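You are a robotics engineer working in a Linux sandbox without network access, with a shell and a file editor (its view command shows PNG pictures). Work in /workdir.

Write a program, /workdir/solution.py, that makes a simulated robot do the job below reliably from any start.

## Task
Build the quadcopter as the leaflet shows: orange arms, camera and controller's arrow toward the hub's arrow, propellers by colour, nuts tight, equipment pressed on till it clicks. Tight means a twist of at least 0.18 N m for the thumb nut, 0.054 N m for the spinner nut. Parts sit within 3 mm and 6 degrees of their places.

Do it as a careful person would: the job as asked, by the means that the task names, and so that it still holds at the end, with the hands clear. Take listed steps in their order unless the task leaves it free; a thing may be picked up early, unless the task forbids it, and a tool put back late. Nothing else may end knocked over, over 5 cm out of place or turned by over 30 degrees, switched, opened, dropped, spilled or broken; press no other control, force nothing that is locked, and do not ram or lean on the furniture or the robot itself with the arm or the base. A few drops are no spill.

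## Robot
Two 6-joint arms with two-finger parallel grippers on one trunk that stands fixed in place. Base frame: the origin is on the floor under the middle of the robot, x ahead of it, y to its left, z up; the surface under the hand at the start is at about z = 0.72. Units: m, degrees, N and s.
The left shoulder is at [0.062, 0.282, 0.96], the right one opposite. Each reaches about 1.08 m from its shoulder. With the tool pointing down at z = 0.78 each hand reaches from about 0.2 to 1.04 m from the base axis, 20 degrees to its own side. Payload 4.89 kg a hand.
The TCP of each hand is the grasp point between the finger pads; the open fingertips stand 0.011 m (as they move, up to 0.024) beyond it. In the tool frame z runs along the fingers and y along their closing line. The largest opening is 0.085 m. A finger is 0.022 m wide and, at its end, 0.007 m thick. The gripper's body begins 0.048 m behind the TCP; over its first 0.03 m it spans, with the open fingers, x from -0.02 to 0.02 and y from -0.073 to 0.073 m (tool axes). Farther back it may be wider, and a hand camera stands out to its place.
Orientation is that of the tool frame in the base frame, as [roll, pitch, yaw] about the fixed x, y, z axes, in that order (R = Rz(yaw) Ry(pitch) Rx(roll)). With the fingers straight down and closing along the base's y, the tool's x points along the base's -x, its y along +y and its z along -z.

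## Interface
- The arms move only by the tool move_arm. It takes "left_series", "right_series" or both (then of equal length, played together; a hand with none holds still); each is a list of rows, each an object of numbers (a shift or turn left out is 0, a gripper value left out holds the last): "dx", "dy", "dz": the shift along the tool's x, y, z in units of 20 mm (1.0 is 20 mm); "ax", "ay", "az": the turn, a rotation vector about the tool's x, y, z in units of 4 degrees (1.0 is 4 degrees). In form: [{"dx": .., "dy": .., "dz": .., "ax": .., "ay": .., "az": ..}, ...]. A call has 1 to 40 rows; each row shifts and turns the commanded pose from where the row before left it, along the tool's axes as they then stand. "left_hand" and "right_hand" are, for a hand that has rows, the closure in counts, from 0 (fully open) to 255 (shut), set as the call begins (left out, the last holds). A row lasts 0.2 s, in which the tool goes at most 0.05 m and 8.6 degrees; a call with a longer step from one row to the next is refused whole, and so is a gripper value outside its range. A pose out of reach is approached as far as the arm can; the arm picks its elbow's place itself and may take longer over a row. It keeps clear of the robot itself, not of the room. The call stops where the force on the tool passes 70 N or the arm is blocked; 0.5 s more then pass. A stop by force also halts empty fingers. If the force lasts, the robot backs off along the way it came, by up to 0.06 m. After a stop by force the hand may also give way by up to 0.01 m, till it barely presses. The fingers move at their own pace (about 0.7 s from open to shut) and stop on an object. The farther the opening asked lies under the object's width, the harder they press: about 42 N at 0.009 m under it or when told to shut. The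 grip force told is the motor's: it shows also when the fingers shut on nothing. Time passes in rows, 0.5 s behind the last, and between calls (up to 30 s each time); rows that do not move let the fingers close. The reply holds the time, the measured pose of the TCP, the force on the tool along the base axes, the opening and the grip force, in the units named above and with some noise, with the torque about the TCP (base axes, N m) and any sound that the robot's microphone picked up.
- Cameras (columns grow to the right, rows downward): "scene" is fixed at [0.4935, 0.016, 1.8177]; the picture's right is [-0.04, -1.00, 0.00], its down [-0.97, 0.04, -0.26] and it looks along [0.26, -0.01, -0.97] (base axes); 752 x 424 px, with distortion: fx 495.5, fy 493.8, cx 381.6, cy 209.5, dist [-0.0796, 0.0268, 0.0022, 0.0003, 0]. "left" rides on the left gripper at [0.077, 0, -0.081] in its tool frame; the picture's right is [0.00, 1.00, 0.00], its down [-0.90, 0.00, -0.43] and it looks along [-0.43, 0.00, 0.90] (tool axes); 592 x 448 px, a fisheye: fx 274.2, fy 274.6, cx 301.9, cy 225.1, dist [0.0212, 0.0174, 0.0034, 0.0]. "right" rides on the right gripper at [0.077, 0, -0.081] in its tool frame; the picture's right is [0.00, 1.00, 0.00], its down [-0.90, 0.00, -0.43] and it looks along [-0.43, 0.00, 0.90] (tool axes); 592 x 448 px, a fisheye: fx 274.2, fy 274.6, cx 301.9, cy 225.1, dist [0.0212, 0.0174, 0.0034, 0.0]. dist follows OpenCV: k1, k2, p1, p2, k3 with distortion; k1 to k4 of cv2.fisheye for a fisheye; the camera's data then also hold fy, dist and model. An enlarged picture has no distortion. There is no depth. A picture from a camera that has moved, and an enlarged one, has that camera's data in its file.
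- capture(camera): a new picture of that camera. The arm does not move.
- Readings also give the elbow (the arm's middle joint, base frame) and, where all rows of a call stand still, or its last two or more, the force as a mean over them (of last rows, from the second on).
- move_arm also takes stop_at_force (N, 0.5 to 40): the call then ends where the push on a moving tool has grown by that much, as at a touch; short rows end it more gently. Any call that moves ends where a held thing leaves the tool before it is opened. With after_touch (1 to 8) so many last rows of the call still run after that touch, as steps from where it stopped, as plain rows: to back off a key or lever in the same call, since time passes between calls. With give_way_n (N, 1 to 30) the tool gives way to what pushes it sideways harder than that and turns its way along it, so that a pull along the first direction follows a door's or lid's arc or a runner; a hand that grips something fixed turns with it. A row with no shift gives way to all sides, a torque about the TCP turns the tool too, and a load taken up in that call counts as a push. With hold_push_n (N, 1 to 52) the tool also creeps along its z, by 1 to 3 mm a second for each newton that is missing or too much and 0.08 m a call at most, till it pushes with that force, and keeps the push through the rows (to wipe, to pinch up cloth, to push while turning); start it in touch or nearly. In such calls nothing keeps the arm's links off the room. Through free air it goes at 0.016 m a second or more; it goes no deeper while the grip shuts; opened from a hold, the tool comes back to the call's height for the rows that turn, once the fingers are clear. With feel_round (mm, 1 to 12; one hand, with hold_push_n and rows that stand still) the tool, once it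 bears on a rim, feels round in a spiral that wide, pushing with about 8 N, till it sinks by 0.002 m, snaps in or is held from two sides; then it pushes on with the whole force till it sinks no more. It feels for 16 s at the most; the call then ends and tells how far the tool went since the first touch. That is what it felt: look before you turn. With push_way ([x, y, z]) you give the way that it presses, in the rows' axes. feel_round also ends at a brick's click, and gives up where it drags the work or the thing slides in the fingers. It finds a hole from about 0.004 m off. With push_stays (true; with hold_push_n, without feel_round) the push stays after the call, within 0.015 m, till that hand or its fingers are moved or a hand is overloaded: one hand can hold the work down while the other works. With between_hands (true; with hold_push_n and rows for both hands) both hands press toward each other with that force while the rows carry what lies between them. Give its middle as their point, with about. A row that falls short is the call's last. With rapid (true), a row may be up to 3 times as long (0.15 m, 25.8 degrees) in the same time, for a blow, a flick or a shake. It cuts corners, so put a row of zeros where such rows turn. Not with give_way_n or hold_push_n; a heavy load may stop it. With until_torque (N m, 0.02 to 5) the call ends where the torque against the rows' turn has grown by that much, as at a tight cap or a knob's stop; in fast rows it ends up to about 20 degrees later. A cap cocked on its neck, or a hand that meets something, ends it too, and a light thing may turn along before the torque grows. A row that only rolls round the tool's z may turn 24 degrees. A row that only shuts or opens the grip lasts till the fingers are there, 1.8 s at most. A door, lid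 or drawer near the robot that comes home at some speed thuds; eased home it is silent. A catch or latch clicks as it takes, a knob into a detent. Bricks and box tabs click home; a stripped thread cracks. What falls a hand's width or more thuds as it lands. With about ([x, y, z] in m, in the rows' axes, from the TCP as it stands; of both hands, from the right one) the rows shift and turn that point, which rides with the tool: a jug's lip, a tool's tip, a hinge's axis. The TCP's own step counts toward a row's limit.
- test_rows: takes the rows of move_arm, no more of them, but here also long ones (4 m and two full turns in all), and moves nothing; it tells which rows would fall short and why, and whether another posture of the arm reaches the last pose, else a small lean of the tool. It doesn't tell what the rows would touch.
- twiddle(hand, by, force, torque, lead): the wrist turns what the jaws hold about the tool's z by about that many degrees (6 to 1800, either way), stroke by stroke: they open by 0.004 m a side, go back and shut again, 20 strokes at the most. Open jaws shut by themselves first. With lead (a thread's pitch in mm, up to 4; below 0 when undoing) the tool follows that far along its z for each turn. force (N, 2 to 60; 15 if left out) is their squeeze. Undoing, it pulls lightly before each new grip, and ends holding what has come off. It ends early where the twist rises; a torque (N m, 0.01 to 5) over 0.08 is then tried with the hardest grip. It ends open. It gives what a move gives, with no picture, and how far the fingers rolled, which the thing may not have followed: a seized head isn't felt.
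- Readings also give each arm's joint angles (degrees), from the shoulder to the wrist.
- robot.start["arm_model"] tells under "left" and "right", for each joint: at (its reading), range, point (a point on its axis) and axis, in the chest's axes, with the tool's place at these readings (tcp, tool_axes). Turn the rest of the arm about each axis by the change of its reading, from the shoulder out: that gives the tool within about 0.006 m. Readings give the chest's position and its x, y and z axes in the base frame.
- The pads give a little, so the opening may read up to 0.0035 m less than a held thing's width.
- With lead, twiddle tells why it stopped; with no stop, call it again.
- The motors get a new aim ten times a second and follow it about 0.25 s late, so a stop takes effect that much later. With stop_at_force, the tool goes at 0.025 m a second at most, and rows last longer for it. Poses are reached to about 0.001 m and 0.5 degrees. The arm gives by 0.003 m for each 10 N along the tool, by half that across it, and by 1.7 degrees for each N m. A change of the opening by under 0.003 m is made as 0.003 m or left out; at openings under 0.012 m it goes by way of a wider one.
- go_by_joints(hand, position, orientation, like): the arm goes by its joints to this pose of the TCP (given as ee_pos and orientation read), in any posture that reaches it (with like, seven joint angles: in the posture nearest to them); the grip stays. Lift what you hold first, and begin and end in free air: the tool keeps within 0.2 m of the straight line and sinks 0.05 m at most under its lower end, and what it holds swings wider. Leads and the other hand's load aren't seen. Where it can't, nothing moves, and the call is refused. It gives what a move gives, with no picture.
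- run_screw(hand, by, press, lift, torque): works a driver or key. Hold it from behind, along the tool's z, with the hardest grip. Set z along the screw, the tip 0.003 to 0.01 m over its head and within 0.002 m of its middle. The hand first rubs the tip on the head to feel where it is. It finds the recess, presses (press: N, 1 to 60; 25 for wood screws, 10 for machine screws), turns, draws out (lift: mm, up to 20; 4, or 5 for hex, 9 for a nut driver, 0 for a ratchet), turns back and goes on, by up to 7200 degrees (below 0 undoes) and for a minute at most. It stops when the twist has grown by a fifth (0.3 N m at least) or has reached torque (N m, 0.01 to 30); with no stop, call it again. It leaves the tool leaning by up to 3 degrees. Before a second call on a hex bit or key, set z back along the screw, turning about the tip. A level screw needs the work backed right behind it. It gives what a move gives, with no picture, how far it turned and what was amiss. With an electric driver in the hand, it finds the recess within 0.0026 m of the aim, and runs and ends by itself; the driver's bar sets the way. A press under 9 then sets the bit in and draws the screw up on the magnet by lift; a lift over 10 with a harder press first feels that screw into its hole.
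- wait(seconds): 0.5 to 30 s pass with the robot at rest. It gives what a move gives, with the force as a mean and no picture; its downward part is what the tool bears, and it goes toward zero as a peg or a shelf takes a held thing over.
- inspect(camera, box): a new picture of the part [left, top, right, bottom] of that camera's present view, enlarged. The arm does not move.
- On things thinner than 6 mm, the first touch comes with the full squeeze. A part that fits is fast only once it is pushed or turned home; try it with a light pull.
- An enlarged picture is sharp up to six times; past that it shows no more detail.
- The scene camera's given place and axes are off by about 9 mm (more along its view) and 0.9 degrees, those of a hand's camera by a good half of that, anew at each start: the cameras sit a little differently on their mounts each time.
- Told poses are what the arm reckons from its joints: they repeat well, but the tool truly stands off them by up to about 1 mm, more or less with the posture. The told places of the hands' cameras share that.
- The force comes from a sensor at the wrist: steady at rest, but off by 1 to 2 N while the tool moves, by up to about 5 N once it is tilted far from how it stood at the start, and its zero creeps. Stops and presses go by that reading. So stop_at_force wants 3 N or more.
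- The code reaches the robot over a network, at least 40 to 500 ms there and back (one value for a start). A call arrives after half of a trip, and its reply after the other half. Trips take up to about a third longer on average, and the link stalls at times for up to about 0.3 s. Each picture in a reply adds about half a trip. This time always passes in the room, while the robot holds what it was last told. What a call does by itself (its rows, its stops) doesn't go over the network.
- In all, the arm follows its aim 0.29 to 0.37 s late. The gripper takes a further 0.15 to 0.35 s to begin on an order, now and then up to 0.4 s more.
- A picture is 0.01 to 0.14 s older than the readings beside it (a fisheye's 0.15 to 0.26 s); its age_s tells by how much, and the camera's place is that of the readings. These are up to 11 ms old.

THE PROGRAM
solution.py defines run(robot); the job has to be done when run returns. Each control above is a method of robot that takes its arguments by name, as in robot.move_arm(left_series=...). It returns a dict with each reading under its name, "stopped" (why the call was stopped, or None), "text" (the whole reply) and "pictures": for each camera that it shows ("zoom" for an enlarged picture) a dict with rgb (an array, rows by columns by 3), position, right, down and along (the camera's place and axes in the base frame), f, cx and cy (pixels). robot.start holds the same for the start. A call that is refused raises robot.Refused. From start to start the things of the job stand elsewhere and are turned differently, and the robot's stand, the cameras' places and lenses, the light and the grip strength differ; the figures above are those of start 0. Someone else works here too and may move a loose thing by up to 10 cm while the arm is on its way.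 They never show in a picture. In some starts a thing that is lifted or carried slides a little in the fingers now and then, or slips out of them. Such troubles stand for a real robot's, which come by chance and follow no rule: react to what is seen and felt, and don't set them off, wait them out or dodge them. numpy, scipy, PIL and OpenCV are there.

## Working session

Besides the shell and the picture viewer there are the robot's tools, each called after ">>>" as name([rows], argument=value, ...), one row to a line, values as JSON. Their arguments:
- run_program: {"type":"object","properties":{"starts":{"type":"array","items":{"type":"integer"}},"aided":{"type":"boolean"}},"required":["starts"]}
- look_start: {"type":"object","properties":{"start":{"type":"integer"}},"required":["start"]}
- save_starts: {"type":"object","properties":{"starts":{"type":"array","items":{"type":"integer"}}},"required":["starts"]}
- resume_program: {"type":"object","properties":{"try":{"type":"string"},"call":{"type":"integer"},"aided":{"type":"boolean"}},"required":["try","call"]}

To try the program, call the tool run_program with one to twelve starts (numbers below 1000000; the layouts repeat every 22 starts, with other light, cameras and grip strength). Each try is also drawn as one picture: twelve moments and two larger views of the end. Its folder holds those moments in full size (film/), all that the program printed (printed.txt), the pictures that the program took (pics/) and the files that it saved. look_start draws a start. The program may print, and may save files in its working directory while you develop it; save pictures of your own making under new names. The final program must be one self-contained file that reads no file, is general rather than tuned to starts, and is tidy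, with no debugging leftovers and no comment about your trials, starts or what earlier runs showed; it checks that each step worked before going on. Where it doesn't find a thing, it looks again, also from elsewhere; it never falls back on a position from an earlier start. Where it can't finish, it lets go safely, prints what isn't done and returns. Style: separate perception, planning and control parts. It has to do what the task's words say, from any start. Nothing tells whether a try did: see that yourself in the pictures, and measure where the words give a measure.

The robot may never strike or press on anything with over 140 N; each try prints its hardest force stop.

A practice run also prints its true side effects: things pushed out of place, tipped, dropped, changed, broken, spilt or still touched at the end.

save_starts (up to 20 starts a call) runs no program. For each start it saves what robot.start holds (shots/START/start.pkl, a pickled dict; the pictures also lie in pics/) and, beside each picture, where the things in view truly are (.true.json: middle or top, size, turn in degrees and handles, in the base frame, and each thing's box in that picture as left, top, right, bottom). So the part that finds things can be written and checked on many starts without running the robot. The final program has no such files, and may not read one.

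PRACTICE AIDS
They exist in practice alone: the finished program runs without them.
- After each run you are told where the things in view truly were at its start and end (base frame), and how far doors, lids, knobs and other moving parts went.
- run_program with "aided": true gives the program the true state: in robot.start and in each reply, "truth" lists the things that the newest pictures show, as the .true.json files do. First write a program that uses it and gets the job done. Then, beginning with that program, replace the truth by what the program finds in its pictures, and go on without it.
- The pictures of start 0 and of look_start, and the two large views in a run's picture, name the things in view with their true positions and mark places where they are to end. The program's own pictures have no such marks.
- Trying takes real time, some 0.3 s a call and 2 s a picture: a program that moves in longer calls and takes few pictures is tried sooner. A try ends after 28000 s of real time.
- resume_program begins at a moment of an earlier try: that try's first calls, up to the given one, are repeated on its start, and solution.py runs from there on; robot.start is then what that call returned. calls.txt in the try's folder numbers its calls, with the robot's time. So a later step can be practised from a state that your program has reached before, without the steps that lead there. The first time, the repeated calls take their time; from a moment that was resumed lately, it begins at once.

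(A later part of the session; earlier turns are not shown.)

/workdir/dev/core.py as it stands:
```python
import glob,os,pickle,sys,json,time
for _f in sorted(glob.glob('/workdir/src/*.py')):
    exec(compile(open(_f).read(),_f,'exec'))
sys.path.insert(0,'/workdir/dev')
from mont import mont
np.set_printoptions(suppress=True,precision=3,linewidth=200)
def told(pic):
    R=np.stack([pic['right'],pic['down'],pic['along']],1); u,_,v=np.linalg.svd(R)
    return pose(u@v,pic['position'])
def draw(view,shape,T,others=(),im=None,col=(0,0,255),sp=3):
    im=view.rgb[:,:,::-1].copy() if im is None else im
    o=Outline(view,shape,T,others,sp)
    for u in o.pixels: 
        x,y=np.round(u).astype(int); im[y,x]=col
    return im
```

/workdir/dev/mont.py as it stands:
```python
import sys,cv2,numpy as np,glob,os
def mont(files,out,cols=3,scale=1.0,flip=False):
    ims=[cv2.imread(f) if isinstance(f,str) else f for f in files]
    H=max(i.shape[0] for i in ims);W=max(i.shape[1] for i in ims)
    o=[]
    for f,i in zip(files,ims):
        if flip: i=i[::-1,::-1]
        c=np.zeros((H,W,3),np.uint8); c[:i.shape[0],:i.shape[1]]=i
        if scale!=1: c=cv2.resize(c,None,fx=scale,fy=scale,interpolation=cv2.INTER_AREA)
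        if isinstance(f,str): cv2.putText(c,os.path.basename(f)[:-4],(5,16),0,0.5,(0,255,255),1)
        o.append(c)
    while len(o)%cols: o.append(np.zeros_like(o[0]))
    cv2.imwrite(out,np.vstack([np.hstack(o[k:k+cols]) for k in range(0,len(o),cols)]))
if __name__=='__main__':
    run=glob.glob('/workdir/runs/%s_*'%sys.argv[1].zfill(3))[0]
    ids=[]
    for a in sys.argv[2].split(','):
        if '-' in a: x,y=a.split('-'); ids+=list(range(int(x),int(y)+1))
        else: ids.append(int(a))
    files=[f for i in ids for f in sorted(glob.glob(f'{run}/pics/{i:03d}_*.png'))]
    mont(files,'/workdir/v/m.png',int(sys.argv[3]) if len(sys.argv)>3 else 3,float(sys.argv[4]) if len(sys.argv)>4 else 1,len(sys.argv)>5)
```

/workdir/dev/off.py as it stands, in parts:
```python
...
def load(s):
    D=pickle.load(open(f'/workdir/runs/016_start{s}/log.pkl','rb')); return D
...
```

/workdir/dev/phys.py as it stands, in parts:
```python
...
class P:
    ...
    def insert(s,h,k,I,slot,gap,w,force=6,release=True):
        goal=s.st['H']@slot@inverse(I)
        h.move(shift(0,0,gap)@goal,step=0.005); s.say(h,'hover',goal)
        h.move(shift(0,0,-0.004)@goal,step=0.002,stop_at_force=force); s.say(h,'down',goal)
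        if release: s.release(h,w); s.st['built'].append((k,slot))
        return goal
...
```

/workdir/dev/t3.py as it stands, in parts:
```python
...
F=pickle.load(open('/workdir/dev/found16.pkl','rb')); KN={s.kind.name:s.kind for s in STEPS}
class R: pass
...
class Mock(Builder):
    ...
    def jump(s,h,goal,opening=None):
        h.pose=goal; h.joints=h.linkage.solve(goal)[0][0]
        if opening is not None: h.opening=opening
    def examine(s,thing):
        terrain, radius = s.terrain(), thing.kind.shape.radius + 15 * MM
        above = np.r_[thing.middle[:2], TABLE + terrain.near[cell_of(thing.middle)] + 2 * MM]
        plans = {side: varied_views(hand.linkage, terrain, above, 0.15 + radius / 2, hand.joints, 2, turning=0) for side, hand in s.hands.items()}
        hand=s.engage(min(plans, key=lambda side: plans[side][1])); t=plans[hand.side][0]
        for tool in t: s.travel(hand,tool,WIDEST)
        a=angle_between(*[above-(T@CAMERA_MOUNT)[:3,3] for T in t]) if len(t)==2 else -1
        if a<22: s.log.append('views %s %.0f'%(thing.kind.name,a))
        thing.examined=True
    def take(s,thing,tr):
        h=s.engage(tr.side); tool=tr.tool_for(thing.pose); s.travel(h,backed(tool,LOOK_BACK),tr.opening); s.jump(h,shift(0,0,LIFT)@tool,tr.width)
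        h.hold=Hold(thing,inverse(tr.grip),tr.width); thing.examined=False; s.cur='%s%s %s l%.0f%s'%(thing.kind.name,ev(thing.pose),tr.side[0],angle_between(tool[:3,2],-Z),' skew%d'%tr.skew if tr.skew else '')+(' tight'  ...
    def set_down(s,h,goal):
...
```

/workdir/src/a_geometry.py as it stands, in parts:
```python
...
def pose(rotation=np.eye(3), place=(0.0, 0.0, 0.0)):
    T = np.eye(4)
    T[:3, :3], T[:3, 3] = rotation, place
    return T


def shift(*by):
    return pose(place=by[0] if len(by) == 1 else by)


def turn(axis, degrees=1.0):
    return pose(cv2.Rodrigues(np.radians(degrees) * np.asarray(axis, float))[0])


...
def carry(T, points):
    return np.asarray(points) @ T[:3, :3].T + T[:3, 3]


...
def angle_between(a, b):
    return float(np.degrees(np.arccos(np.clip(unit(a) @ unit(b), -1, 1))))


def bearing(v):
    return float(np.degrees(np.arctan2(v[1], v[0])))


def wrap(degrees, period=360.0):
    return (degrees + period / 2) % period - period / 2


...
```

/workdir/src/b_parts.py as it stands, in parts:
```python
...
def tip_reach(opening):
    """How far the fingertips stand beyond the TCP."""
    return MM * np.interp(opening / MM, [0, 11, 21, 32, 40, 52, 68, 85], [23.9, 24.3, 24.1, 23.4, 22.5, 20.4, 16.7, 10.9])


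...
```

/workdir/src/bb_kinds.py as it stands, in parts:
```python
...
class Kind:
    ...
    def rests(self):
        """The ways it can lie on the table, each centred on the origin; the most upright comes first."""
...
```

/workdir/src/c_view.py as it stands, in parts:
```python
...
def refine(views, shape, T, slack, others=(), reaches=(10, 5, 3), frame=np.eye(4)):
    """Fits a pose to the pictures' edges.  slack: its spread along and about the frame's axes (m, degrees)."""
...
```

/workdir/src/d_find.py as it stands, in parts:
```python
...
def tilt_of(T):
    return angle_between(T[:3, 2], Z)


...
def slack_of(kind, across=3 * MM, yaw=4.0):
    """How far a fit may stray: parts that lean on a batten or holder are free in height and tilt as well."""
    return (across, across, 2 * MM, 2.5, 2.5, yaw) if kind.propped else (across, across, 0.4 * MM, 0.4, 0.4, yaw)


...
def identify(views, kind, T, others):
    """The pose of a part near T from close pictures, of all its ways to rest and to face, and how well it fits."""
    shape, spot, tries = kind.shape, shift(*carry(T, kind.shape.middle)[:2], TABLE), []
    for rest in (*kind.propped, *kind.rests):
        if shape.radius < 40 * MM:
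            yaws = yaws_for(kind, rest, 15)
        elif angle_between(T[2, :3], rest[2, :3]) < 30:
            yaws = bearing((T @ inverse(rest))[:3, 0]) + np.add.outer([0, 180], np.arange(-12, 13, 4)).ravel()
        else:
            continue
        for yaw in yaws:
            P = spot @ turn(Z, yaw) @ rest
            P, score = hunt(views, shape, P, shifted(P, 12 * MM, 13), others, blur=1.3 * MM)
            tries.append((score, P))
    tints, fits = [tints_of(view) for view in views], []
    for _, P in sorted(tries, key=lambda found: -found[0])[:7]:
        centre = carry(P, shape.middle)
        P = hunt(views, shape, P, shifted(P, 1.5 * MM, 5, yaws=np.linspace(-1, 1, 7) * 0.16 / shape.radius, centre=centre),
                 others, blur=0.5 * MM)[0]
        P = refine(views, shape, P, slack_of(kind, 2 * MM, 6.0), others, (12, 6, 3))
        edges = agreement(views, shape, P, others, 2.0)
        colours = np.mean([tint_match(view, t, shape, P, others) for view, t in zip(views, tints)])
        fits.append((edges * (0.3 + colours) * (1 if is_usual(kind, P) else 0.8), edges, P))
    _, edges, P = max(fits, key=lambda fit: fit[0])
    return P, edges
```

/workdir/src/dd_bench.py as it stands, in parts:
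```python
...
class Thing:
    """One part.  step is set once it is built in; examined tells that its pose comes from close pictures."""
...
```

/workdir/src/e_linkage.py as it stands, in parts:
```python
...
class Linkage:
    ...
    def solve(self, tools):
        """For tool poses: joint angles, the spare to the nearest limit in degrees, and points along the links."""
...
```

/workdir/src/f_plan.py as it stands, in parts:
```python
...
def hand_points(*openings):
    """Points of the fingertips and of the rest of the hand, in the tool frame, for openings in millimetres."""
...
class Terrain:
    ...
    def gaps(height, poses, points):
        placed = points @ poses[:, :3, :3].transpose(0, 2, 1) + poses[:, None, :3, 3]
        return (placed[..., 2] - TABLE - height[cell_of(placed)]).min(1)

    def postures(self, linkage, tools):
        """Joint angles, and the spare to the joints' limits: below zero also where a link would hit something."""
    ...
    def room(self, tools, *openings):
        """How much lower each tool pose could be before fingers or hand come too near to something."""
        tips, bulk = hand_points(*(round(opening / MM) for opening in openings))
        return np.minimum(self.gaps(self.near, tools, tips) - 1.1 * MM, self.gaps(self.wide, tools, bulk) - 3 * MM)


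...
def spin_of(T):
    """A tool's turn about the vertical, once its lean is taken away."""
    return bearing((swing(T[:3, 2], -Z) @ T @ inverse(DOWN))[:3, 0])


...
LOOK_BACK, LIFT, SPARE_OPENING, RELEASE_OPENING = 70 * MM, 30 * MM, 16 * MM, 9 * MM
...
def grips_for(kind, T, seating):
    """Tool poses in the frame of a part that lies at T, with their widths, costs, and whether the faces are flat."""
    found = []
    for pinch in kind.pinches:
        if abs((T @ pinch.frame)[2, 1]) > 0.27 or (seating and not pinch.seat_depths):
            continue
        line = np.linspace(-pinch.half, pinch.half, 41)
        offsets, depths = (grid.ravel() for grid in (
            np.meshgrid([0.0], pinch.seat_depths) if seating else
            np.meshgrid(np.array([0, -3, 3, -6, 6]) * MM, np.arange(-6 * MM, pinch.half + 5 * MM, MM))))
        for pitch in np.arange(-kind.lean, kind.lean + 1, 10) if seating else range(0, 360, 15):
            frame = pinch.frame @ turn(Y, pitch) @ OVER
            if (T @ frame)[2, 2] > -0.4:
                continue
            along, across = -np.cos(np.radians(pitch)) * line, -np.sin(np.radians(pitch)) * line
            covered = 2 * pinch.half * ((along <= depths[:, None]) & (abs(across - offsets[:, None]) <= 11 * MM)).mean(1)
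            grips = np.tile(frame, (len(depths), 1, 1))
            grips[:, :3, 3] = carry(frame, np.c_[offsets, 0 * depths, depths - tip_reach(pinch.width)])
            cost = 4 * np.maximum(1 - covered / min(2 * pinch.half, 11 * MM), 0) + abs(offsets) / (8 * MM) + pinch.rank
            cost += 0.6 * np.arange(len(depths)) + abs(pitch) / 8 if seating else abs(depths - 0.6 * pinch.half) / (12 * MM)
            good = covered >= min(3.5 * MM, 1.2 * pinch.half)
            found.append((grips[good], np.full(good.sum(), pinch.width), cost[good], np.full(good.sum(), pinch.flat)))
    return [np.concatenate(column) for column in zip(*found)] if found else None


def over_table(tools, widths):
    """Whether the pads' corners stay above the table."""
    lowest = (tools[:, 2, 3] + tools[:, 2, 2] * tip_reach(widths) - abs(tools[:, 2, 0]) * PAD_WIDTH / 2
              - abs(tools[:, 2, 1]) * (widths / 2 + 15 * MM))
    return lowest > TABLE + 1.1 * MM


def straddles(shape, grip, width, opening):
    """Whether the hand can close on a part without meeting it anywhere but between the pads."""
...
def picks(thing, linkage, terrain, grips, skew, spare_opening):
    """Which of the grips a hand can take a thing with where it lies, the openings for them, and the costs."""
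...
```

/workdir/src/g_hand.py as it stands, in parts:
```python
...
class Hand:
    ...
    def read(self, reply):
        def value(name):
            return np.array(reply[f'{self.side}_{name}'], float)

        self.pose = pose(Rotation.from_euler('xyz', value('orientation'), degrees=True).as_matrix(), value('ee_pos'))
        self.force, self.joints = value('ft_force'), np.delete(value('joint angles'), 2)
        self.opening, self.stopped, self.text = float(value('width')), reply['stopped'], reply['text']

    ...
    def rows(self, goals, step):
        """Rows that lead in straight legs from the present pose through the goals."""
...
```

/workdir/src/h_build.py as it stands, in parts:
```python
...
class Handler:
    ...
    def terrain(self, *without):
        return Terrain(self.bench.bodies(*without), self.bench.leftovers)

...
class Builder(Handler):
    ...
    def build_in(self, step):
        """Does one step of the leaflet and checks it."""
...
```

```bash
cd /workdir/dev; cat > t4.py <<'E'
from t3 import *
st=int(sys.argv[1]); name=sys.argv[2]; D=load(st); r=R(); r.start=D['start']; b=Mock(r); f=F[st]
B=b.bench; B.table,B.leaflet,B.leftovers=f['table'],f['leaflet'],f['left']; B.loose=[Thing(KN[n],T) for n,T in f['things']]
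for th in [t for t in B.loose if t.kind.name==name]:
  print(th.pose); ter=b.terrain(th)
  for seating in (True,False):
    g=grips_for(th.kind,th.pose,seating)
    if not g: continue
    for side,l in b.linkages.items():
        ks,tools,ops,costs=picks(th,l,ter,g,0,SPARE_OPENING)
        tips,bulk=hand_points(round(ops[0]/MM),round(g[1][ks[0]]/MM)) if len(ks) else (None,None)
        print(seating,side,len(g[0]),'table',over_table(th.pose@g[0],g[1]).sum(),'reach',len(ks))
        for k,t,o,c in list(zip(ks,tools,ops,costs))[:6]:
            print('   ',carry(g[0][k],tip_reach(g[1][k])*Z)*1000,'lean %.0f'%angle_between(t[:3,2],-Z),'cost %.1f'%c,'tips',ter.gaps(ter.near,t[None],tips)*1000,'bulk',ter.gaps(ter.wide,t[None],bulk)*1000,straddles(th.kind.shape,g[0][k],g[1][k],o))
H=b.terrain().height; im=cv2.applyColorMap(np.uint8(np.clip(np.sqrt(H/0.08)*255,0,255)),cv2.COLORMAP_JET); cv2.imwrite('/workdir/v/m.png',cv2.resize(im[::-1,::-1][40:440,80:740],None,fx=1.5,fy=1.5))
E
python3 t4.py 1 "top deck"
```

```text
[[-0.83  -0.557  0.028  0.995]
 [ 0.557 -0.827  0.076  0.317]
 [-0.019  0.078  0.997  0.721]
 [ 0.     0.     0.     1.   ]]
True left 108 table 0 reach 0
True right 108 table 0 reach 0
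False left 2520 table 0 reach 0
False right 2520 table 0 reach 0
```

View /workdir/v/m.png

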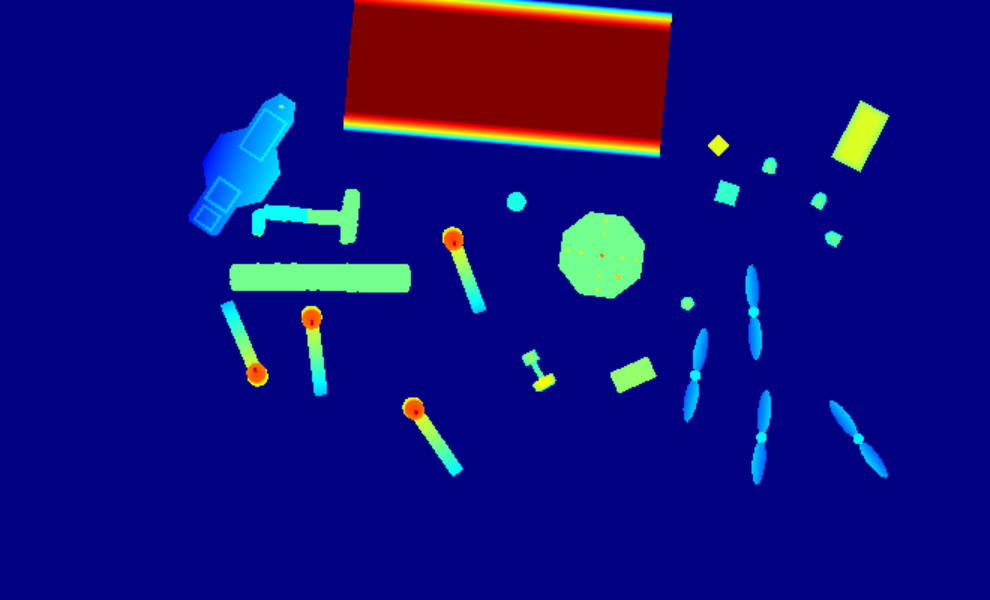

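```bash
cd /workdir; python3 - <<'E'
import json,glob
for s in range(20):
    f=glob.glob(f'shots/{s}/pics/*scene.true.json')[0]; T=json.load(open(f)); T=T if isinstance(T,list) else T.get('things',T)
    o=[]
    for t in T:
        if 'deck' in t['name']: o.insert(0,'deck z%.3f t%d %s'%(t['centre'][2],t['tilt'],t['foot_top_z']))
        elif 'arm' in t['name'] and t['tilt']!=11: o.append('arm z%.3f t%d'%(t['centre'][2],t['tilt']))
        elif 'arm' not in t['name'] and t['tilt']>2: o.append('%s t%d'%(t['name'].split()[-1],t['tilt']))
    print(s,'; '.join(o))
E
```

```text
0 deck z0.740 t0 [0.732, 0.748]; arm z0.755 t0; arm z0.755 t0; mast t83
1 deck z0.736 t9 [0.72, 0.752]; mast t83
2 deck z0.738 t6 [0.72, 0.757]; arm z0.755 t0; mast t83
3 deck z0.736 t5 [0.72, 0.753]; arm z0.755 t0; arm z0.755 t0; arm z0.755 t0; mast t83
4 deck z0.738 t6 [0.72, 0.757]; arm z0.755 t0; arm z0.755 t0; mast t83
5 deck z0.740 t0 [0.732, 0.748]; mast t83
6 deck z0.740 t0 [0.732, 0.748]; arm z0.755 t0; mast t83
7 deck z0.736 t10 [0.72, 0.752]; arm z0.755 t0; mast t83
8 deck z0.737 t5 [0.72, 0.754]; arm z0.755 t0; arm z0.755 t0; mast t83
9 deck z0.736 t9 [0.716, 0.756]; arm z0.755 t0; mast t83
10 deck z0.740 t0 [0.732, 0.748]; arm z0.755 t0; arm z0.755 t0; mast t83
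11 deck z0.736 t4 [0.72, 0.752]; arm z0.755 t0; arm z0.755 t0; mast t83
12 deck z0.731 t2 [0.72, 0.742]; mast t83
13 deck z0.740 t0 [0.732, 0.748]; arm z0.755 t0; arm z0.755 t0; arm z0.755 t0; mast t83
14 deck z0.734 t8 [0.72, 0.749]; arm z0.755 t0; arm z0.755 t0; arm z0.755 t0; mast t83
15 deck z0.740 t0 [0.732, 0.748]; arm z0.755 t0; arm z0.755 t0; mast t83
16 deck z0.740 t0 [0.732, 0.748]; arm z0.755 t0; arm z0.755 t0; mast t83
17 deck z0.736 t8 [0.717, 0.755]; arm z0.755 t0; arm z0.755 t0; arm z0.755 t0; mast t83
18 deck z0.737 t5 [0.719, 0.755]; arm z0.755 t0; arm z0.755 t0; mast t83
19 deck z0.735 t7 [0.717, 0.753]; arm z0.755 t0; arm z0.755 t0; mast t83
```

```bash
cd /workdir; python3 - <<'E'
p='src/d_find.py'; s=open(p).read()
s=s.replace("P = refine(views, shape, P, slack_of(kind, 2 * MM, 6.0), others, (12, 6, 3))","P = refine(views, shape, P, slack_of(kind, 2 * MM, 6.0), others, (20, 16, 12, 6, 3)[0 if kind.propped else 2:])")
s=s.replace("    return P, edges\n","    return shift(0, 0, max(TABLE - carry(P, shape.points)[:, 2].min(), 0)) @ P, edges\n")
s=s.replace("(across, across, 2 * MM, 2.5, 2.5, yaw) if","(across, across, 3 * MM, 4, 4, yaw) if")
open(p,'w').write(s)
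p='dev/t3.py'; s=open(p).read()
s=s.replace("        thing.examined=True\n","        thing.examined=True\n        if thing.kind is DECK and thing.pose[2,3]>0.7205: thing.pose=shift(*thing.pose[:2,3],0.732)@turn(Z,bearing(thing.pose[:3,0]))\n        thing.pose=shift(0,0,max(TABLE-carry(thing.pose,thing.kind.shape.points)[:,2].min(),0))@thing.pose\n")
open(p,'w').write(s)
E
cd dev; (timeout 560 python3 t3.py 1 0 5 8 9 10 > /tmp/a.txt 2>&1 &  timeout 560 python3 t3.py 11 12 13 15 18 > /tmp/b.txt 2>&1; wait); cat /tmp/a.txt /tmp/b.txt
```

```text
1 site [0.59 0.06] 0 t56 rows 2382 
   black arm(0.60 0.04 t11) r l11->(0.52 -0.21 t11)l11
   hub(0.88 -0.16 t0) l l30->(0.59 0.06 t0)l30
   thumb nut(0.95 -0.05 t0) r l15->(0.59 -0.15 t0)l15
   NOPATH (0.59 0.06 t180)->(1.00 -0.35 t148)
   NOPATH (0.99 -0.30 t148)->(0.98 -0.36 t135)
   camera(1.02 -0.31 t90) r l45->(0.60 -0.15 t90)l45
   camera(0.60 -0.15 t90) l l0->(0.58 0.29 t90)l0
   camera(0.58 0.29 t90) l l45->(0.62 0.33 t0)l45
   NOPATH (0.54 0.06 t180)->(0.95 -0.35 t164)
   NOPATH (0.93 -0.37 t134)->(0.96 -0.33 t180)
   NOPATH (0.63 0.06 t180)->(1.00 -0.54 t148)
   NOPATH (1.01 -0.47 t148)->(1.00 -0.49 t150)
   canopy(1.04 -0.51 t0) r l30->(0.57 -0.19 t0)l30
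   mast(0.75 -0.07 t83) r l23->(0.59 -0.17 t0)l60
   NOPATH (0.68 0.15 t180)->(0.99 -0.41 t164)
   NOPATH (0.96 -0.42 t134)->(0.97 -0.38 t165)
   spinner nut(0.99 -0.38 t90) r l15->(0.58 0.26 t90)l15
   spinner nut(0.58 0.26 t90) r l0->(0.58 0.26 t90)l0
   spinner nut(0.58 0.26 t90) r l0->(0.58 0.26 t90)l0
   spinner nut(0.58 0.26 t90) r l0->(0.58 0.26 t90)l0
   spinner nut(0.58 0.26 t90) r l0->(0.58 0.26 t90)l0
   FAIL there is no way to put the spinner nut on ['(0.58 0.26 t90)', '(0.94 -0.45 t90)', '(0.90 -0.48 t90)']
0 site [ 0.58 -0.14] -105 t131 rows 1291 
   white propeller(0.67 -0.06 t0) r l0->(0.56 -0.47 t0)l0
   battery(0.71 -0.21 t0) r l0->(0.54 0.11 t0)l0
   NOPATH (0.85 -0.04 t134)->(0.45 -0.42 t180)
   hub(0.87 0.02 t0) l l0->(0.58 -0.14 t0)l0
   orange arm(0.82 0.33 t0) l l0->(0.70 0.24 t11)l11
   NOPATH (0.45 -0.42 t180)->(0.97 -0.07 t148)
   thumb nut(0.98 -0.03 t0) r l30->(0.66 0.11 t0)l30
   NOPATH (0.94 -0.28 t164)->(0.93 -0.28 t164)
   NOPATH (0.91 -0.26 t134)->(0.94 -0.26 t180)
   spinner nut(0.94 -0.27 t90) r l0->(0.51 -0.34 t90)l0
   NOPATH (0.94 -0.31 t164)->(0.95 -0.32 t164)
   spinner nut(0.95 -0.33 t90) r l15->(0.64 0.08 t90)l15
   canopy(0.94 -0.21 t0) r l15->(0.65 0.22 t0)l15
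   NOPATH (0.63 0.20 t165)->(1.03 -0.35 t134)
   spinner nut(1.05 -0.30 t90) r l45->(0.51 0.21 t90)l45
   spinner nut(0.90 -0.31 t90) r l0->(0.72 0.13 t90)l0
   FAIL there is no way to put the camera on ['(0.98 -0.29 t0)']
5 site [ 0.61 -0.04] -135 t45 rows 2198 
   hub(0.74 0.02 t0) l l0->(0.61 -0.04 t0)l0
   NOPATH (0.45 -0.42 t180)->(0.95 -0.29 t164)
   NOPATH (0.95 -0.29 t164)->(0.95 -0.30 t164)
   NOPATH (0.95 -0.30 t164)->(0.99 -0.33 t148)
   NOPATH (0.99 -0.31 t164)->(1.00 -0.30 t165)
   camera(1.02 -0.30 t0) r l15->(0.47 0.14 t0)l15
   NOPATH (0.96 -0.36 t164)->(0.97 -0.36 t164)
   battery(0.98 -0.37 t0) r l15->(0.58 0.20 t0)l15
   NOPATH (0.88 -0.01 t164)->(0.45 -0.42 t180)
   controller(0.90 -0.01 t0) l l15->(0.61 0.19 t0)l15
   mast(0.87 0.18 t83) l l7->(0.46 0.17 t83)l7
   mast(0.46 0.17 t83) l l38->(0.61 0.20 t0)l45
   white propeller(0.57 -0.28 t0) l l15->(0.58 -0.31 t0)l15
   NOPATH (0.87 -0.07 t164)->(0.88 -0.07 t164)
   spinner nut(0.89 -0.09 t90) r l15->(0.48 -0.20 t90)l15
   spinner nut(0.48 -0.20 t90) r l0->(0.48 0.13 t90)l0
   spinner nut(0.48 0.13 t90) r l0->(0.48 0.13 t90)l0
   spinner nut(0.48 0.13 t90) r l0->(0.48 0.13 t90)l0
   spinner nut(0.48 0.13 t90) r l0->(0.48 0.13 t90)l0
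   FAIL there is no way to put the spinner nut on ['(0.89 -0.34 t0)', '(0.92 -0.16 t0)', '(0.48 0.13 t90)', '(0.96 -0.31 t0)']
8 site [0.57 0.  ] -135 t63 rows 833 
   hub(0.72 0.13 t0) r l0->(0.57 0.00 t0)l0
   NOPATH (0.54 0.05 t134)->(0.45 -0.42 t180)
   orange arm(0.79 0.25 t0) l l0->(0.66 0.28 t11)l11
   NOPATH (0.57 0.09 t180)->(0.45 -0.42 t180)
   top deck(0.98 0.37 t0) l l20 seat l20
   NOPATH (0.82 -0.15 t134)->(0.82 -0.21 t180)
   green propeller(0.82 -0.21 t0) r l0->(0.60 0.27 t0)l0
   FAIL there is no way to take the camera ['(0.91 -0.29 t0)']
9 site [ 0.53 -0.2 ] -150 t35 rows 2203 
   white propeller(0.56 -0.20 t0) r l0->(0.46 0.07 t0)l0
   hub(0.71 -0.13 t0) l l0->(0.53 -0.20 t0)l0
   orange arm(0.69 -0.00 t11) l l31 seat l20
   black arm(0.75 0.31 t1) l l1->(0.56 0.23 t11)l11
   NOPATH (0.45 -0.42 t180)->(1.01 -0.41 t148)
   NOPATH (1.01 -0.40 t148)->(1.01 -0.41 t150)
   camera(1.04 -0.38 t0) r l30->(0.57 0.03 t0)l30
   NOPATH (0.46 -0.24 t180)->(0.84 -0.03 t164)
   NOPATH (0.84 -0.03 t164)->(0.86 -0.04 t180)
   battery(0.86 -0.04 t0) r l0->(0.73 -0.08 t0)l0
   NOPATH (0.89 -0.26 t164)->(0.88 -0.24 t180)
   NOPATH (0.88 -0.24 t180)->(0.88 -0.24 t180)
   NOPATH (0.93 -0.43 t134)->(0.96 -0.47 t180)
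   mast(0.71 0.06 t83) l l23->(0.62 0.02 t0)l60
   white propeller(0.78 -0.26 t0) r l0->(0.56 -0.48 t0)l0
   NOPATH (0.85 -0.14 t164)->(0.84 -0.12 t180)
   spinner nut(0.83 -0.12 t90) r l0->(0.41 -0.03 t90)l0
   spinner nut(0.41 -0.03 t90) r l0->(0.41 -0.03 t90)l0
   spinner nut(0.41 -0.03 t90) r l0->(0.41 -0.03 t90)l0
   spinner nut(0.41 -0.03 t90) r l0->(0.41 -0.03 t90)l0
   spinner nut(0.41 -0.03 t90) r l0->(0.41 -0.03 t90)l0
   FAIL there is no way to put the spinner nut on ['(0.83 -0.34 t0)', '(0.41 -0.03 t90)', '(0.95 -0.36 t0)']
10 site [ 0.51 -0.02] 90 t48 rows 2044 
   hub(0.76 0.07 t0) l l0->(0.51 -0.02 t0)l0
   black arm(0.76 0.31 t0) l l0->(0.54 0.27 t11)l11
   NOPATH (0.82 -0.07 t164)->(0.82 -0.05 t180)
   battery(0.80 -0.13 t0) r l0->(0.51 0.21 t0)l0
   NOPATH (0.88 -0.12 t164)->(0.88 -0.12 t164)
   NOPATH (0.88 -0.12 t164)->(0.89 -0.10 t180)
   NOPATH (0.69 -0.33 t180)->(0.69 -0.33 t180)
   NOPATH (0.94 -0.33 t164)->(0.94 -0.33 t164)
   mast(0.96 -0.32 t83) r l8->(0.53 0.22 t83)l8
   mast(0.53 0.22 t83) r l23->(0.51 0.21 t0)l60
   green propeller(0.55 -0.29 t0) l l15->(0.51 0.24 t0)l15
   spinner nut(0.86 -0.21 t90) r l0->(0.50 -0.23 t90)l0
   spinner nut(0.50 -0.23 t90) r l0->(0.50 -0.23 t90)l0
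   spinner nut(0.50 -0.23 t90) r l0->(0.50 -0.23 t90)l0
   spinner nut(0.50 -0.23 t90) r l0->(0.50 -0.23 t90)l0
   spinner nut(0.50 -0.23 t90) r l0->(0.50 -0.23 t90)l0
   FAIL there is no way to put the spinner nut on ['(0.50 -0.23 t90)', '(0.77 -0.34 t90)', '(0.86 -0.45 t90)']
11 site [0.59 0.  ] -90 t62 rows 969 
   white propeller(0.64 -0.05 t0) l l0->(0.52 0.27 t0)l0
   hub(0.77 0.05 t0) l l0->(0.59 0.00 t0)l0
   black arm(0.83 0.29 t0) l l0->(0.55 0.38 t11)l11
   orange arm(0.68 0.46 t12) l l22 seat l10
   thumb nut(0.94 0.08 t0) l l15->(0.46 -0.18 t0)l15
   NOPATH (0.86 -0.25 t164)->(0.86 -0.22 t180)
   spinner nut(0.86 -0.22 t0) r l0->(0.46 -0.18 t0)l0
   FAIL there is no way to take the camera ['(0.88 -0.28 t0)']
12 site [0.59 0.  ] 90 t21 rows 606 
   NOPATH (0.87 -0.14 t164)->(0.45 -0.42 t180)
   hub(0.87 -0.12 t0) l l20->(0.59 0.00 t0)l20
   NOPATH (0.53 0.06 t180)->(0.45 -0.42 t180)
   orange arm(0.78 0.26 t10) l l5->(0.54 -0.30 t11)l4
   FAIL there is no way to take the top deck ['(1.07 0.21 t0)']
13 site [ 0.55 -0.16] -15 t82 rows 816 
   hub(0.78 -0.07 t0) l l0->(0.55 -0.16 t0)l0
   black arm(0.81 0.30 t0) l l0->(0.63 0.06 t11)l11
   NOPATH (0.89 -0.13 t164)->(0.88 -0.13 t164)
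   NOPATH (0.88 -0.13 t164)->(0.89 -0.11 t180)
   NOPATH (0.55 -0.16 t180)->(1.05 -0.50 t134)
   battery(1.09 -0.47 t0) r l30 skew30->(0.61 0.06 t0)l30
   NOPATH (0.57 0.04 t150)->(0.97 -0.40 t164)
   NOPATH (0.95 -0.42 t134)->(0.96 -0.40 t165)
   spinner nut(0.97 -0.39 t90) r l15->(0.47 0.04 t90)l15
   FAIL there is no way to take the camera ['(1.03 -0.44 t0)']
15 site [0.56 0.  ] -90 t32 rows 1859 
   hub(0.88 -0.16 t0) r l0->(0.56 0.00 t0)l0
   top deck(1.04 0.24 t0) l l10 seat l10
   NOPATH (0.56 0.00 t180)->(0.94 -0.51 t164)
   NOPATH (0.94 -0.51 t164)->(0.92 -0.52 t148)
   NOPATH (0.92 -0.52 t148)->(0.94 -0.56 t135)
   camera(0.95 -0.49 t90) r l45 skew-15->(0.52 -0.26 t0)l45
   NOPATH (0.88 -0.27 t164)->(0.88 -0.28 t164)
   NOPATH (0.91 -0.25 t164)->(0.91 -0.26 t164)
   NOPATH (1.03 -0.53 t148)->(1.01 -0.57 t135)
   canopy(1.07 -0.53 t0) r l45 skew-30->(0.71 0.21 t0)l45
   mast(0.65 -0.23 t83) r l23->(0.56 -0.23 t0)l60
   spinner nut(0.88 -0.31 t90) r l0->(0.55 -0.21 t90)l0
   spinner nut(0.55 -0.21 t90) r l0->(0.55 -0.21 t90)l0
   spinner nut(0.55 -0.21 t90) r l0->(0.55 -0.21 t90)l0
   spinner nut(0.55 -0.21 t90) r l0->(0.55 -0.21 t90)l0
   spinner nut(0.55 -0.21 t90) r l0->(0.55 -0.21 t90)l0
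   FAIL there is no way to put the spinner nut on ['(0.90 -0.59 t90)', '(0.55 -0.21 t90)', '(1.01 -0.44 t90)']
18 site [ 0.58 -0.16] -150 t67 rows 656 
   hub(0.82 -0.13 t0) l l10->(0.58 -0.16 t0)l10
   orange arm(0.86 0.18 t1) l l1->(0.65 0.10 t11)l11
   orange arm(0.65 0.10 t11) l l11->(0.65 0.10 t11)l11
   orange arm(0.65 0.10 t11) l l11->(0.65 0.10 t11)l11
   orange arm(0.65 0.10 t11) l l11->(0.65 0.10 t11)l11
   orange arm(0.65 0.10 t11) l l11->(0.65 0.10 t11)l11
   FAIL there is no way to put the orange arm on ['(0.65 0.10 t11)']
```

```bash
cd /workdir/dev; cat > t5.py <<'E'
from t3 import *
import core
def why(linkage, terrain, A, B, opening, load):
    points = np.vstack([*hand_points(round(opening / MM)), load])
    joints,sp = terrain.postures(linkage,np.array([A, B]))
    rolled = joints[1] - joints[0]
    spin_by = wrap(spin_of(B) - spin_of(A)); s0=spin_by
    spin_by += 360 * np.round((rolled[5] - rolled[0] - spin_by) / 360)
    ends = terrain.gaps(terrain.wide, np.array([A, B]), points)
    path=leg(A,B,spin_by); al,spare=terrain.postures(linkage,path); sp2=linkage.solve(path)[1]
    print(' j',joints.round(0).tolist(),'spare',sp.round(0),'spin %.0f %.0f'%(s0,spin_by),'ends',ends*1000,'\n   direct: spare',spare.min().round(0),sp2.min().round(0),'jump',abs(np.diff(al,axis=0)).max().round(0),'gap %.0f'%(terrain.gaps(terrain.wide,path,points).min()*1000))
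class M2(Mock):
    def travel(s,hand,goal,opening=None):
        A=hand.pose; n=len(s.log); super().travel(hand,goal,opening)
        if len(s.log)>n:
            print(s.log[-1]); why(hand.linkage,s.terrain(),A,goal,WIDEST,np.zeros((0,3)))
def setup(st,cls=M2):
    D=load(st); r=R(); r.start=D['start']; b=cls(r); b.log=[]; f=F[st]; b.rows=0
    for h in b.hands.values():
        def mv(*goals,step=0.045,opening=None,h=h): b.rows+=len(h.rows(goals,step)); b.jump(h,goals[-1],opening)
        h.move=mv; b.jump(h,h.home)
    B=b.bench; B.table,B.leaflet,B.leftovers=f['table'],f['leaflet'],f['left']; B.loose=[Thing(KN[n],T) for n,T in f['things']]
    return b
if __name__=='__main__':
  b=setup(5)
  for step in STEPS[:10]: b.build_in(step)
E
python3 t5.py
```

```text
NOPATH (0.45 -0.42 t180)->(0.95 -0.29 t164)
 j [[-20.0, -14.0, 123.0, 109.0, 90.0, -20.0], [2.0, 62.0, 49.0, 123.0, 100.0, -89.0]] spare [23. 29.] spin 90 -270 ends [269.1    64.067] 
   direct: spare -3.0 -3.0 jump 353.0 gap 64
NOPATH (0.95 -0.29 t164)->(0.95 -0.30 t164)
 j [[2.0, 62.0, 49.0, 123.0, 100.0, -89.0], [2.0, 63.0, 47.0, 122.0, 100.0, 1.0]] spare [29. 27.] spin -90 270 ends [64.067 68.336] 
   direct: spare -4.0 -4.0 jump 353.0 gap 0
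NOPATH (0.95 -0.30 t164)->(0.99 -0.33 t148)
 j [[2.0, 63.0, 47.0, 122.0, 100.0, 1.0], [-10.0, 65.0, 49.0, 130.0, 62.0, 84.0]] spare [27. 29.] spin -90 270 ends [68.336 40.995] 
   direct: spare -2.0 -2.0 jump 353.0 gap 37
NOPATH (0.99 -0.31 t164)->(1.00 -0.30 t165)
 j [[-2.0, 66.0, 41.0, 123.0, 88.0, 149.0], [0.0, 69.0, 34.0, 117.0, 94.0, 15.0]] spare [21. 14.] spin 135 -225 ends [60.154 62.672] 
   direct: spare -2.0 -2.0 jump 353.0 gap 48
NOPATH (0.96 -0.36 t164)->(0.97 -0.36 t164)
 j [[-2.0, 64.0, 44.0, 120.0, 100.0, -93.0], [-2.0, 64.0, 43.0, 120.0, 100.0, -3.0]] spare [24. 23.] spin -90 270 ends [71.803 54.442] 
   direct: spare -2.0 -2.0 jump 353.0 gap 53
NOPATH (0.88 -0.01 t164)->(0.45 -0.42 t180)
 j [[21.0, 66.0, 42.0, 120.0, 100.0, -160.0], [-20.0, -14.0, 123.0, 109.0, 90.0, -20.0]] spare [15. 23.] spin -180 180 ends [ 65.585 269.1  ] 
   direct: spare -4.0 -4.0 jump 355.0 gap 62
```

```bash
cd /workdir; sed -i 's/np.round((rolled\[5\] - rolled\[0\] - spin_by) \/ 360)/np.round((rolled[0] - rolled[5] - spin_by) \/ 360)/' src/f_plan.py; cd dev; cat > t6.py <<'E'
from t5 import *
b=setup(5); b.site=shift(0.6,0,0.72); k=SPINNER
print([(round(tilt_of(R)),(R[:3,3]*1000).round(1)) for R in k.rests])
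th=Thing(k,shift(0.5,0.3,0.72)@k.rests[1]); b.bench.loose=[th]; ter=b.terrain(th); l=b.linkages['left']
g=grips_for(k,th.pose,False); ks,tools,ops,costs=picks(th,l,ter,g,0,SPARE_OPENING); goals=np.array([shift(0.55,0.3,0.72)@turn(Z,a) for a in ROUND])
print(len(g[0]),len(ks))
for i,t,o,c in zip(ks,tools,ops,costs):
    grip,w=g[0][i],g[1][i]; puts=goals@grip
    if puts[0,2,2]>-0.4 or not over_table(puts,np.full(len(puts),w))[0]: continue
    tips,bulk=hand_points(round((w+RELEASE_OPENING)/MM))
    print(carry(grip,tip_reach(w)*Z)*1000,'lean %.0f %.0f cost %.1f'%(angle_between(t[:3,2],-Z),angle_between(puts[0,:3,2],-Z),c),'cam up %.1f'%puts[0,2,0],'room %.1f'%(1000*ter.room(t[None],o,w)[0]),straddles(k.shape,grip,w,o),'put tips %.1f bulk %.1f'%(ter.gaps(ter.near,puts[:1],tips)[0]*1000,ter.gaps(ter.wide,puts[:1],bulk)[0]*1000),(ter.postures(l,puts)[1]>1).sum())
E
python3 t6.py | head -30
```

```text
[(0, array([0., 0., 0.])), (90, array([-10.6,   0. ,   9. ])), (180, array([-0. ,  0. , 21.3]))]
3720 469
```

```bash
cd /workdir; sed -i 's/good = covered >= min(3.5 \* MM, 1.2 \* pinch.half)/good = covered >= min(3.2 * MM, 1.2 * pinch.half)/' src/f_plan.py; cd dev; python3 t6.py | head -5;  python3 t4.py 8 camera; cp ../v/m.png ../v/a.png; python3 t4.py 13 camera | tail -8;  cp ../v/m.png ../v/b.png;  python3 t4.py 12 "top deck" | head -4;  cp ../v/m.png ../v/c.png; python3 t4.py 0 "camera" >/dev/null; python3 -c "
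from mont import mont
mont(['../v/a.png','../v/b.png','../v/c.png','../v/m.png'],'../v/m.png',2,0.8)"
```

```text
[(0, array([0., 0., 0.])), (90, array([-10.6,   0. ,   9. ])), (180, array([-0. ,  0. , 21.3]))]
3840 480
[ 2.134 -0.    11.196] lean 30 60 cost 4.6 cam up -0.9 room 0.3 True put tips 1.9 bulk -26.5 17
[[ 0.456 -0.89   0.     0.914]
 [ 0.89   0.456 -0.    -0.291]
 [ 0.     0.     1.     0.72 ]
 [ 0.     0.     0.     1.   ]]
True left 2 table 2 reach 0
True right 2 table 2 reach 2
    [0. 0. 6.] lean 0 cost 0.1 tips [6.025] bulk [43.337] True
    [0. 0. 6.] lean 0 cost 0.5 tips [6.025] bulk [43.337] True
False left 2902 table 1610 reach 0
False right 2902 table 1610 reach 891
    [0. 0. 4.] lean 0 cost 0.1 tips [4.025] bulk [41.337] True
    [0. 0. 3.] lean 0 cost 0.2 tips [3.025] bulk [40.337] True
    [0. 0. 5.] lean 0 cost 0.2 tips [5.025] bulk [42.337] True
    [5.4 0.  6.5] lean 0 cost 0.3 tips [6.093] bulk [43.404] True
    [0. 0. 2.] lean 0 cost 0.3 tips [2.025] bulk [39.337] True
    [0. 0. 6.] lean 0 cost 0.3 tips [6.025] bulk [43.337] True
False left 2902 table 1610 reach 0
False right 2902 table 1610 reach 276
    [ 5.4  -2.5   8.17] lean 30 cost 0.9 tips [2.695] bulk [22.182] True
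    [ 5.4   -3.     7.304] lean 30 cost 1.0 tips [1.829] bulk [21.316] True
    [ 5.4   -2.     9.036] lean 30 cost 1.2 tips [3.561] bulk [21.981] True
    [ 5.4   -5.098  9.67 ] lean 30 cost 1.3 tips [4.195] bulk [25.757] True
    [5.4   0.098 6.67 ] lean 30 cost 1.3 tips [1.195] bulk [20.344] True
    [ 5.4   -5.598  8.804] lean 30 cost 1.3 tips [3.329] bulk [24.891] True
[[-0.999 -0.048  0.022  1.067]
 [ 0.048 -0.999 -0.008  0.214]
 [ 0.022 -0.007  1.     0.721]
 [ 0.     0.     0.     1.   ]]
```

View /workdir/v/m.png

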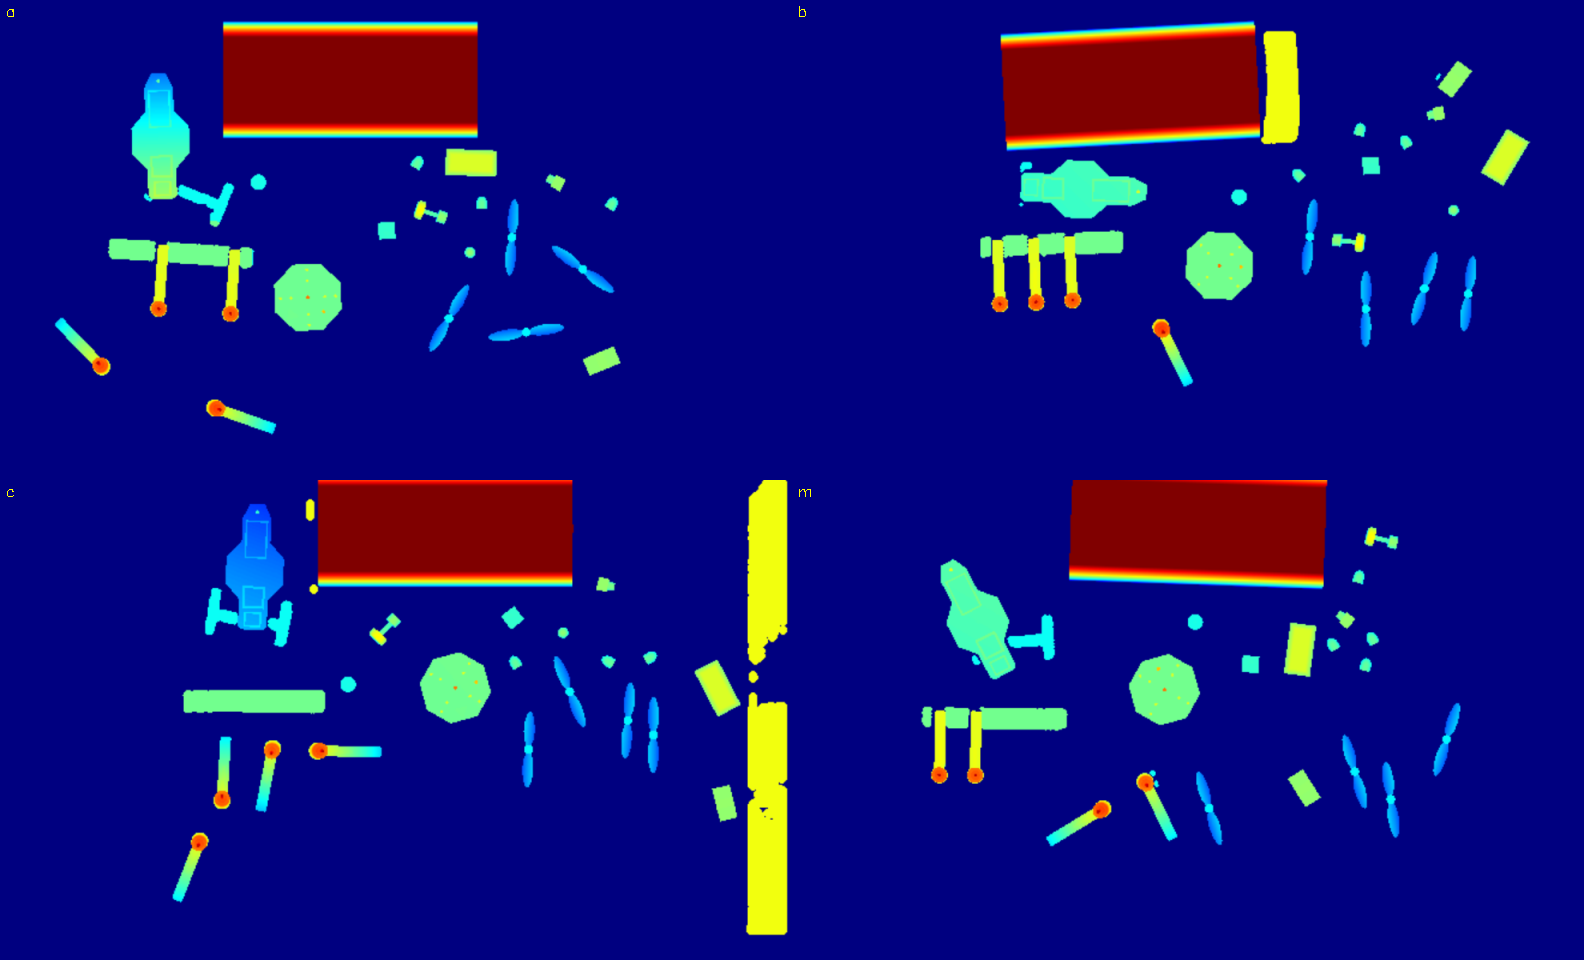

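```bash
cd /workdir/dev; cat > t6.py <<'E'
from t5 import *
b=setup(5); b.site=shift(0.6,0,0.72); k=SPINNER
for yaw in range(0,360,45):
  th=Thing(k,shift(0.55,0.3,0.72)@turn(Z,yaw)@k.rests[1]); b.bench.loose=[th]; ter=b.terrain(th); l=b.linkages['left']
  g=grips_for(k,th.pose,False); goals=np.array([shift(0.55,0.3,0.72)@turn(Z,a) for a in ROUND])
  for grip,w in zip(g[0],g[1]):
    puts=goals@grip; t=th.pose@grip
    if puts[0,2,2]>-0.4 or puts[0,2,0]<0 or not over_table(puts,np.full(len(puts),w))[0] or not over_table(t[None],np.array([w]))[0]: continue
    tips,bulk=hand_points(round((w+RELEASE_OPENING)/MM)); o=w+SPARE_OPENING; q,sp,links=l.solve(t)
    print(yaw,carry(grip,tip_reach(w)*Z)*1000,'lean %.0f %.0f'%(angle_between(t[:3,2],-Z),angle_between(puts[0,:3,2],-Z)),q[0].round(0),sp.round(),'camdist',np.linalg.norm(links[0,2:4]-(t@CAMERA_MOUNT)[:3,3],axis=1),'room %.1f'%(1000*ter.room(t[None],o,w)[0]),'put tips %.1f bulk %.1f'%(ter.gaps(ter.near,puts[:1],tips)[0]*1000,ter.gaps(ter.wide,puts[:1],bulk)[0]*1000),(ter.postures(l,puts)[1]>1).sum())
E
python3 t6.py
```

```text
0 [ 2.134  0.    11.196] lean 30 60 [ -1.  39.  98. 107.  91. 179.] [-4.] camdist [0.27  0.239] room 0.3 put tips 1.9 bulk 18.3 17
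45 [ 2.134  0.    11.196] lean 30 60 [ -11.   34.  108.  117.   74. -149.] [26.] camdist [0.27  0.234] room 0.3 put tips 1.9 bulk 18.3 17
90 [ 2.134  0.    11.196] lean 30 60 [ -17.   29.  126.  145.   62. -110.] [20.] camdist [0.258 0.217] room 0.3 put tips 1.9 bulk 18.3 17
135 [ 2.134  0.    11.196] lean 30 60 [-16.  32. 140. 188.  64. -57.] [6.] camdist [0.229 0.183] room 0.3 put tips 1.9 bulk 18.3 17
180 [ 2.134  0.    11.196] lean 30 60 [ -2.  37. 142. 209.  89.  -2.] [4.] camdist [0.207 0.162] room 0.3 put tips 1.9 bulk 18.3 17
225 [ 2.134  0.    11.196] lean 30 60 [ 11.  35. 132. 184. 115.  52.] [14.] camdist [0.213 0.18 ] room 0.3 put tips 1.9 bulk 18.3 17
270 [ 2.134  0.    11.196] lean 30 60 [ 13.  35. 116. 143. 119. 105.] [30.] camdist [0.242 0.214] room 0.3 put tips 1.9 bulk 18.3 17
315 [ 2.134  0.    11.196] lean 30 60 [  8.  38. 101. 114. 108. 147.] [28.] camdist [0.262 0.234] room 0.3 put tips 1.9 bulk 18.3 17
```

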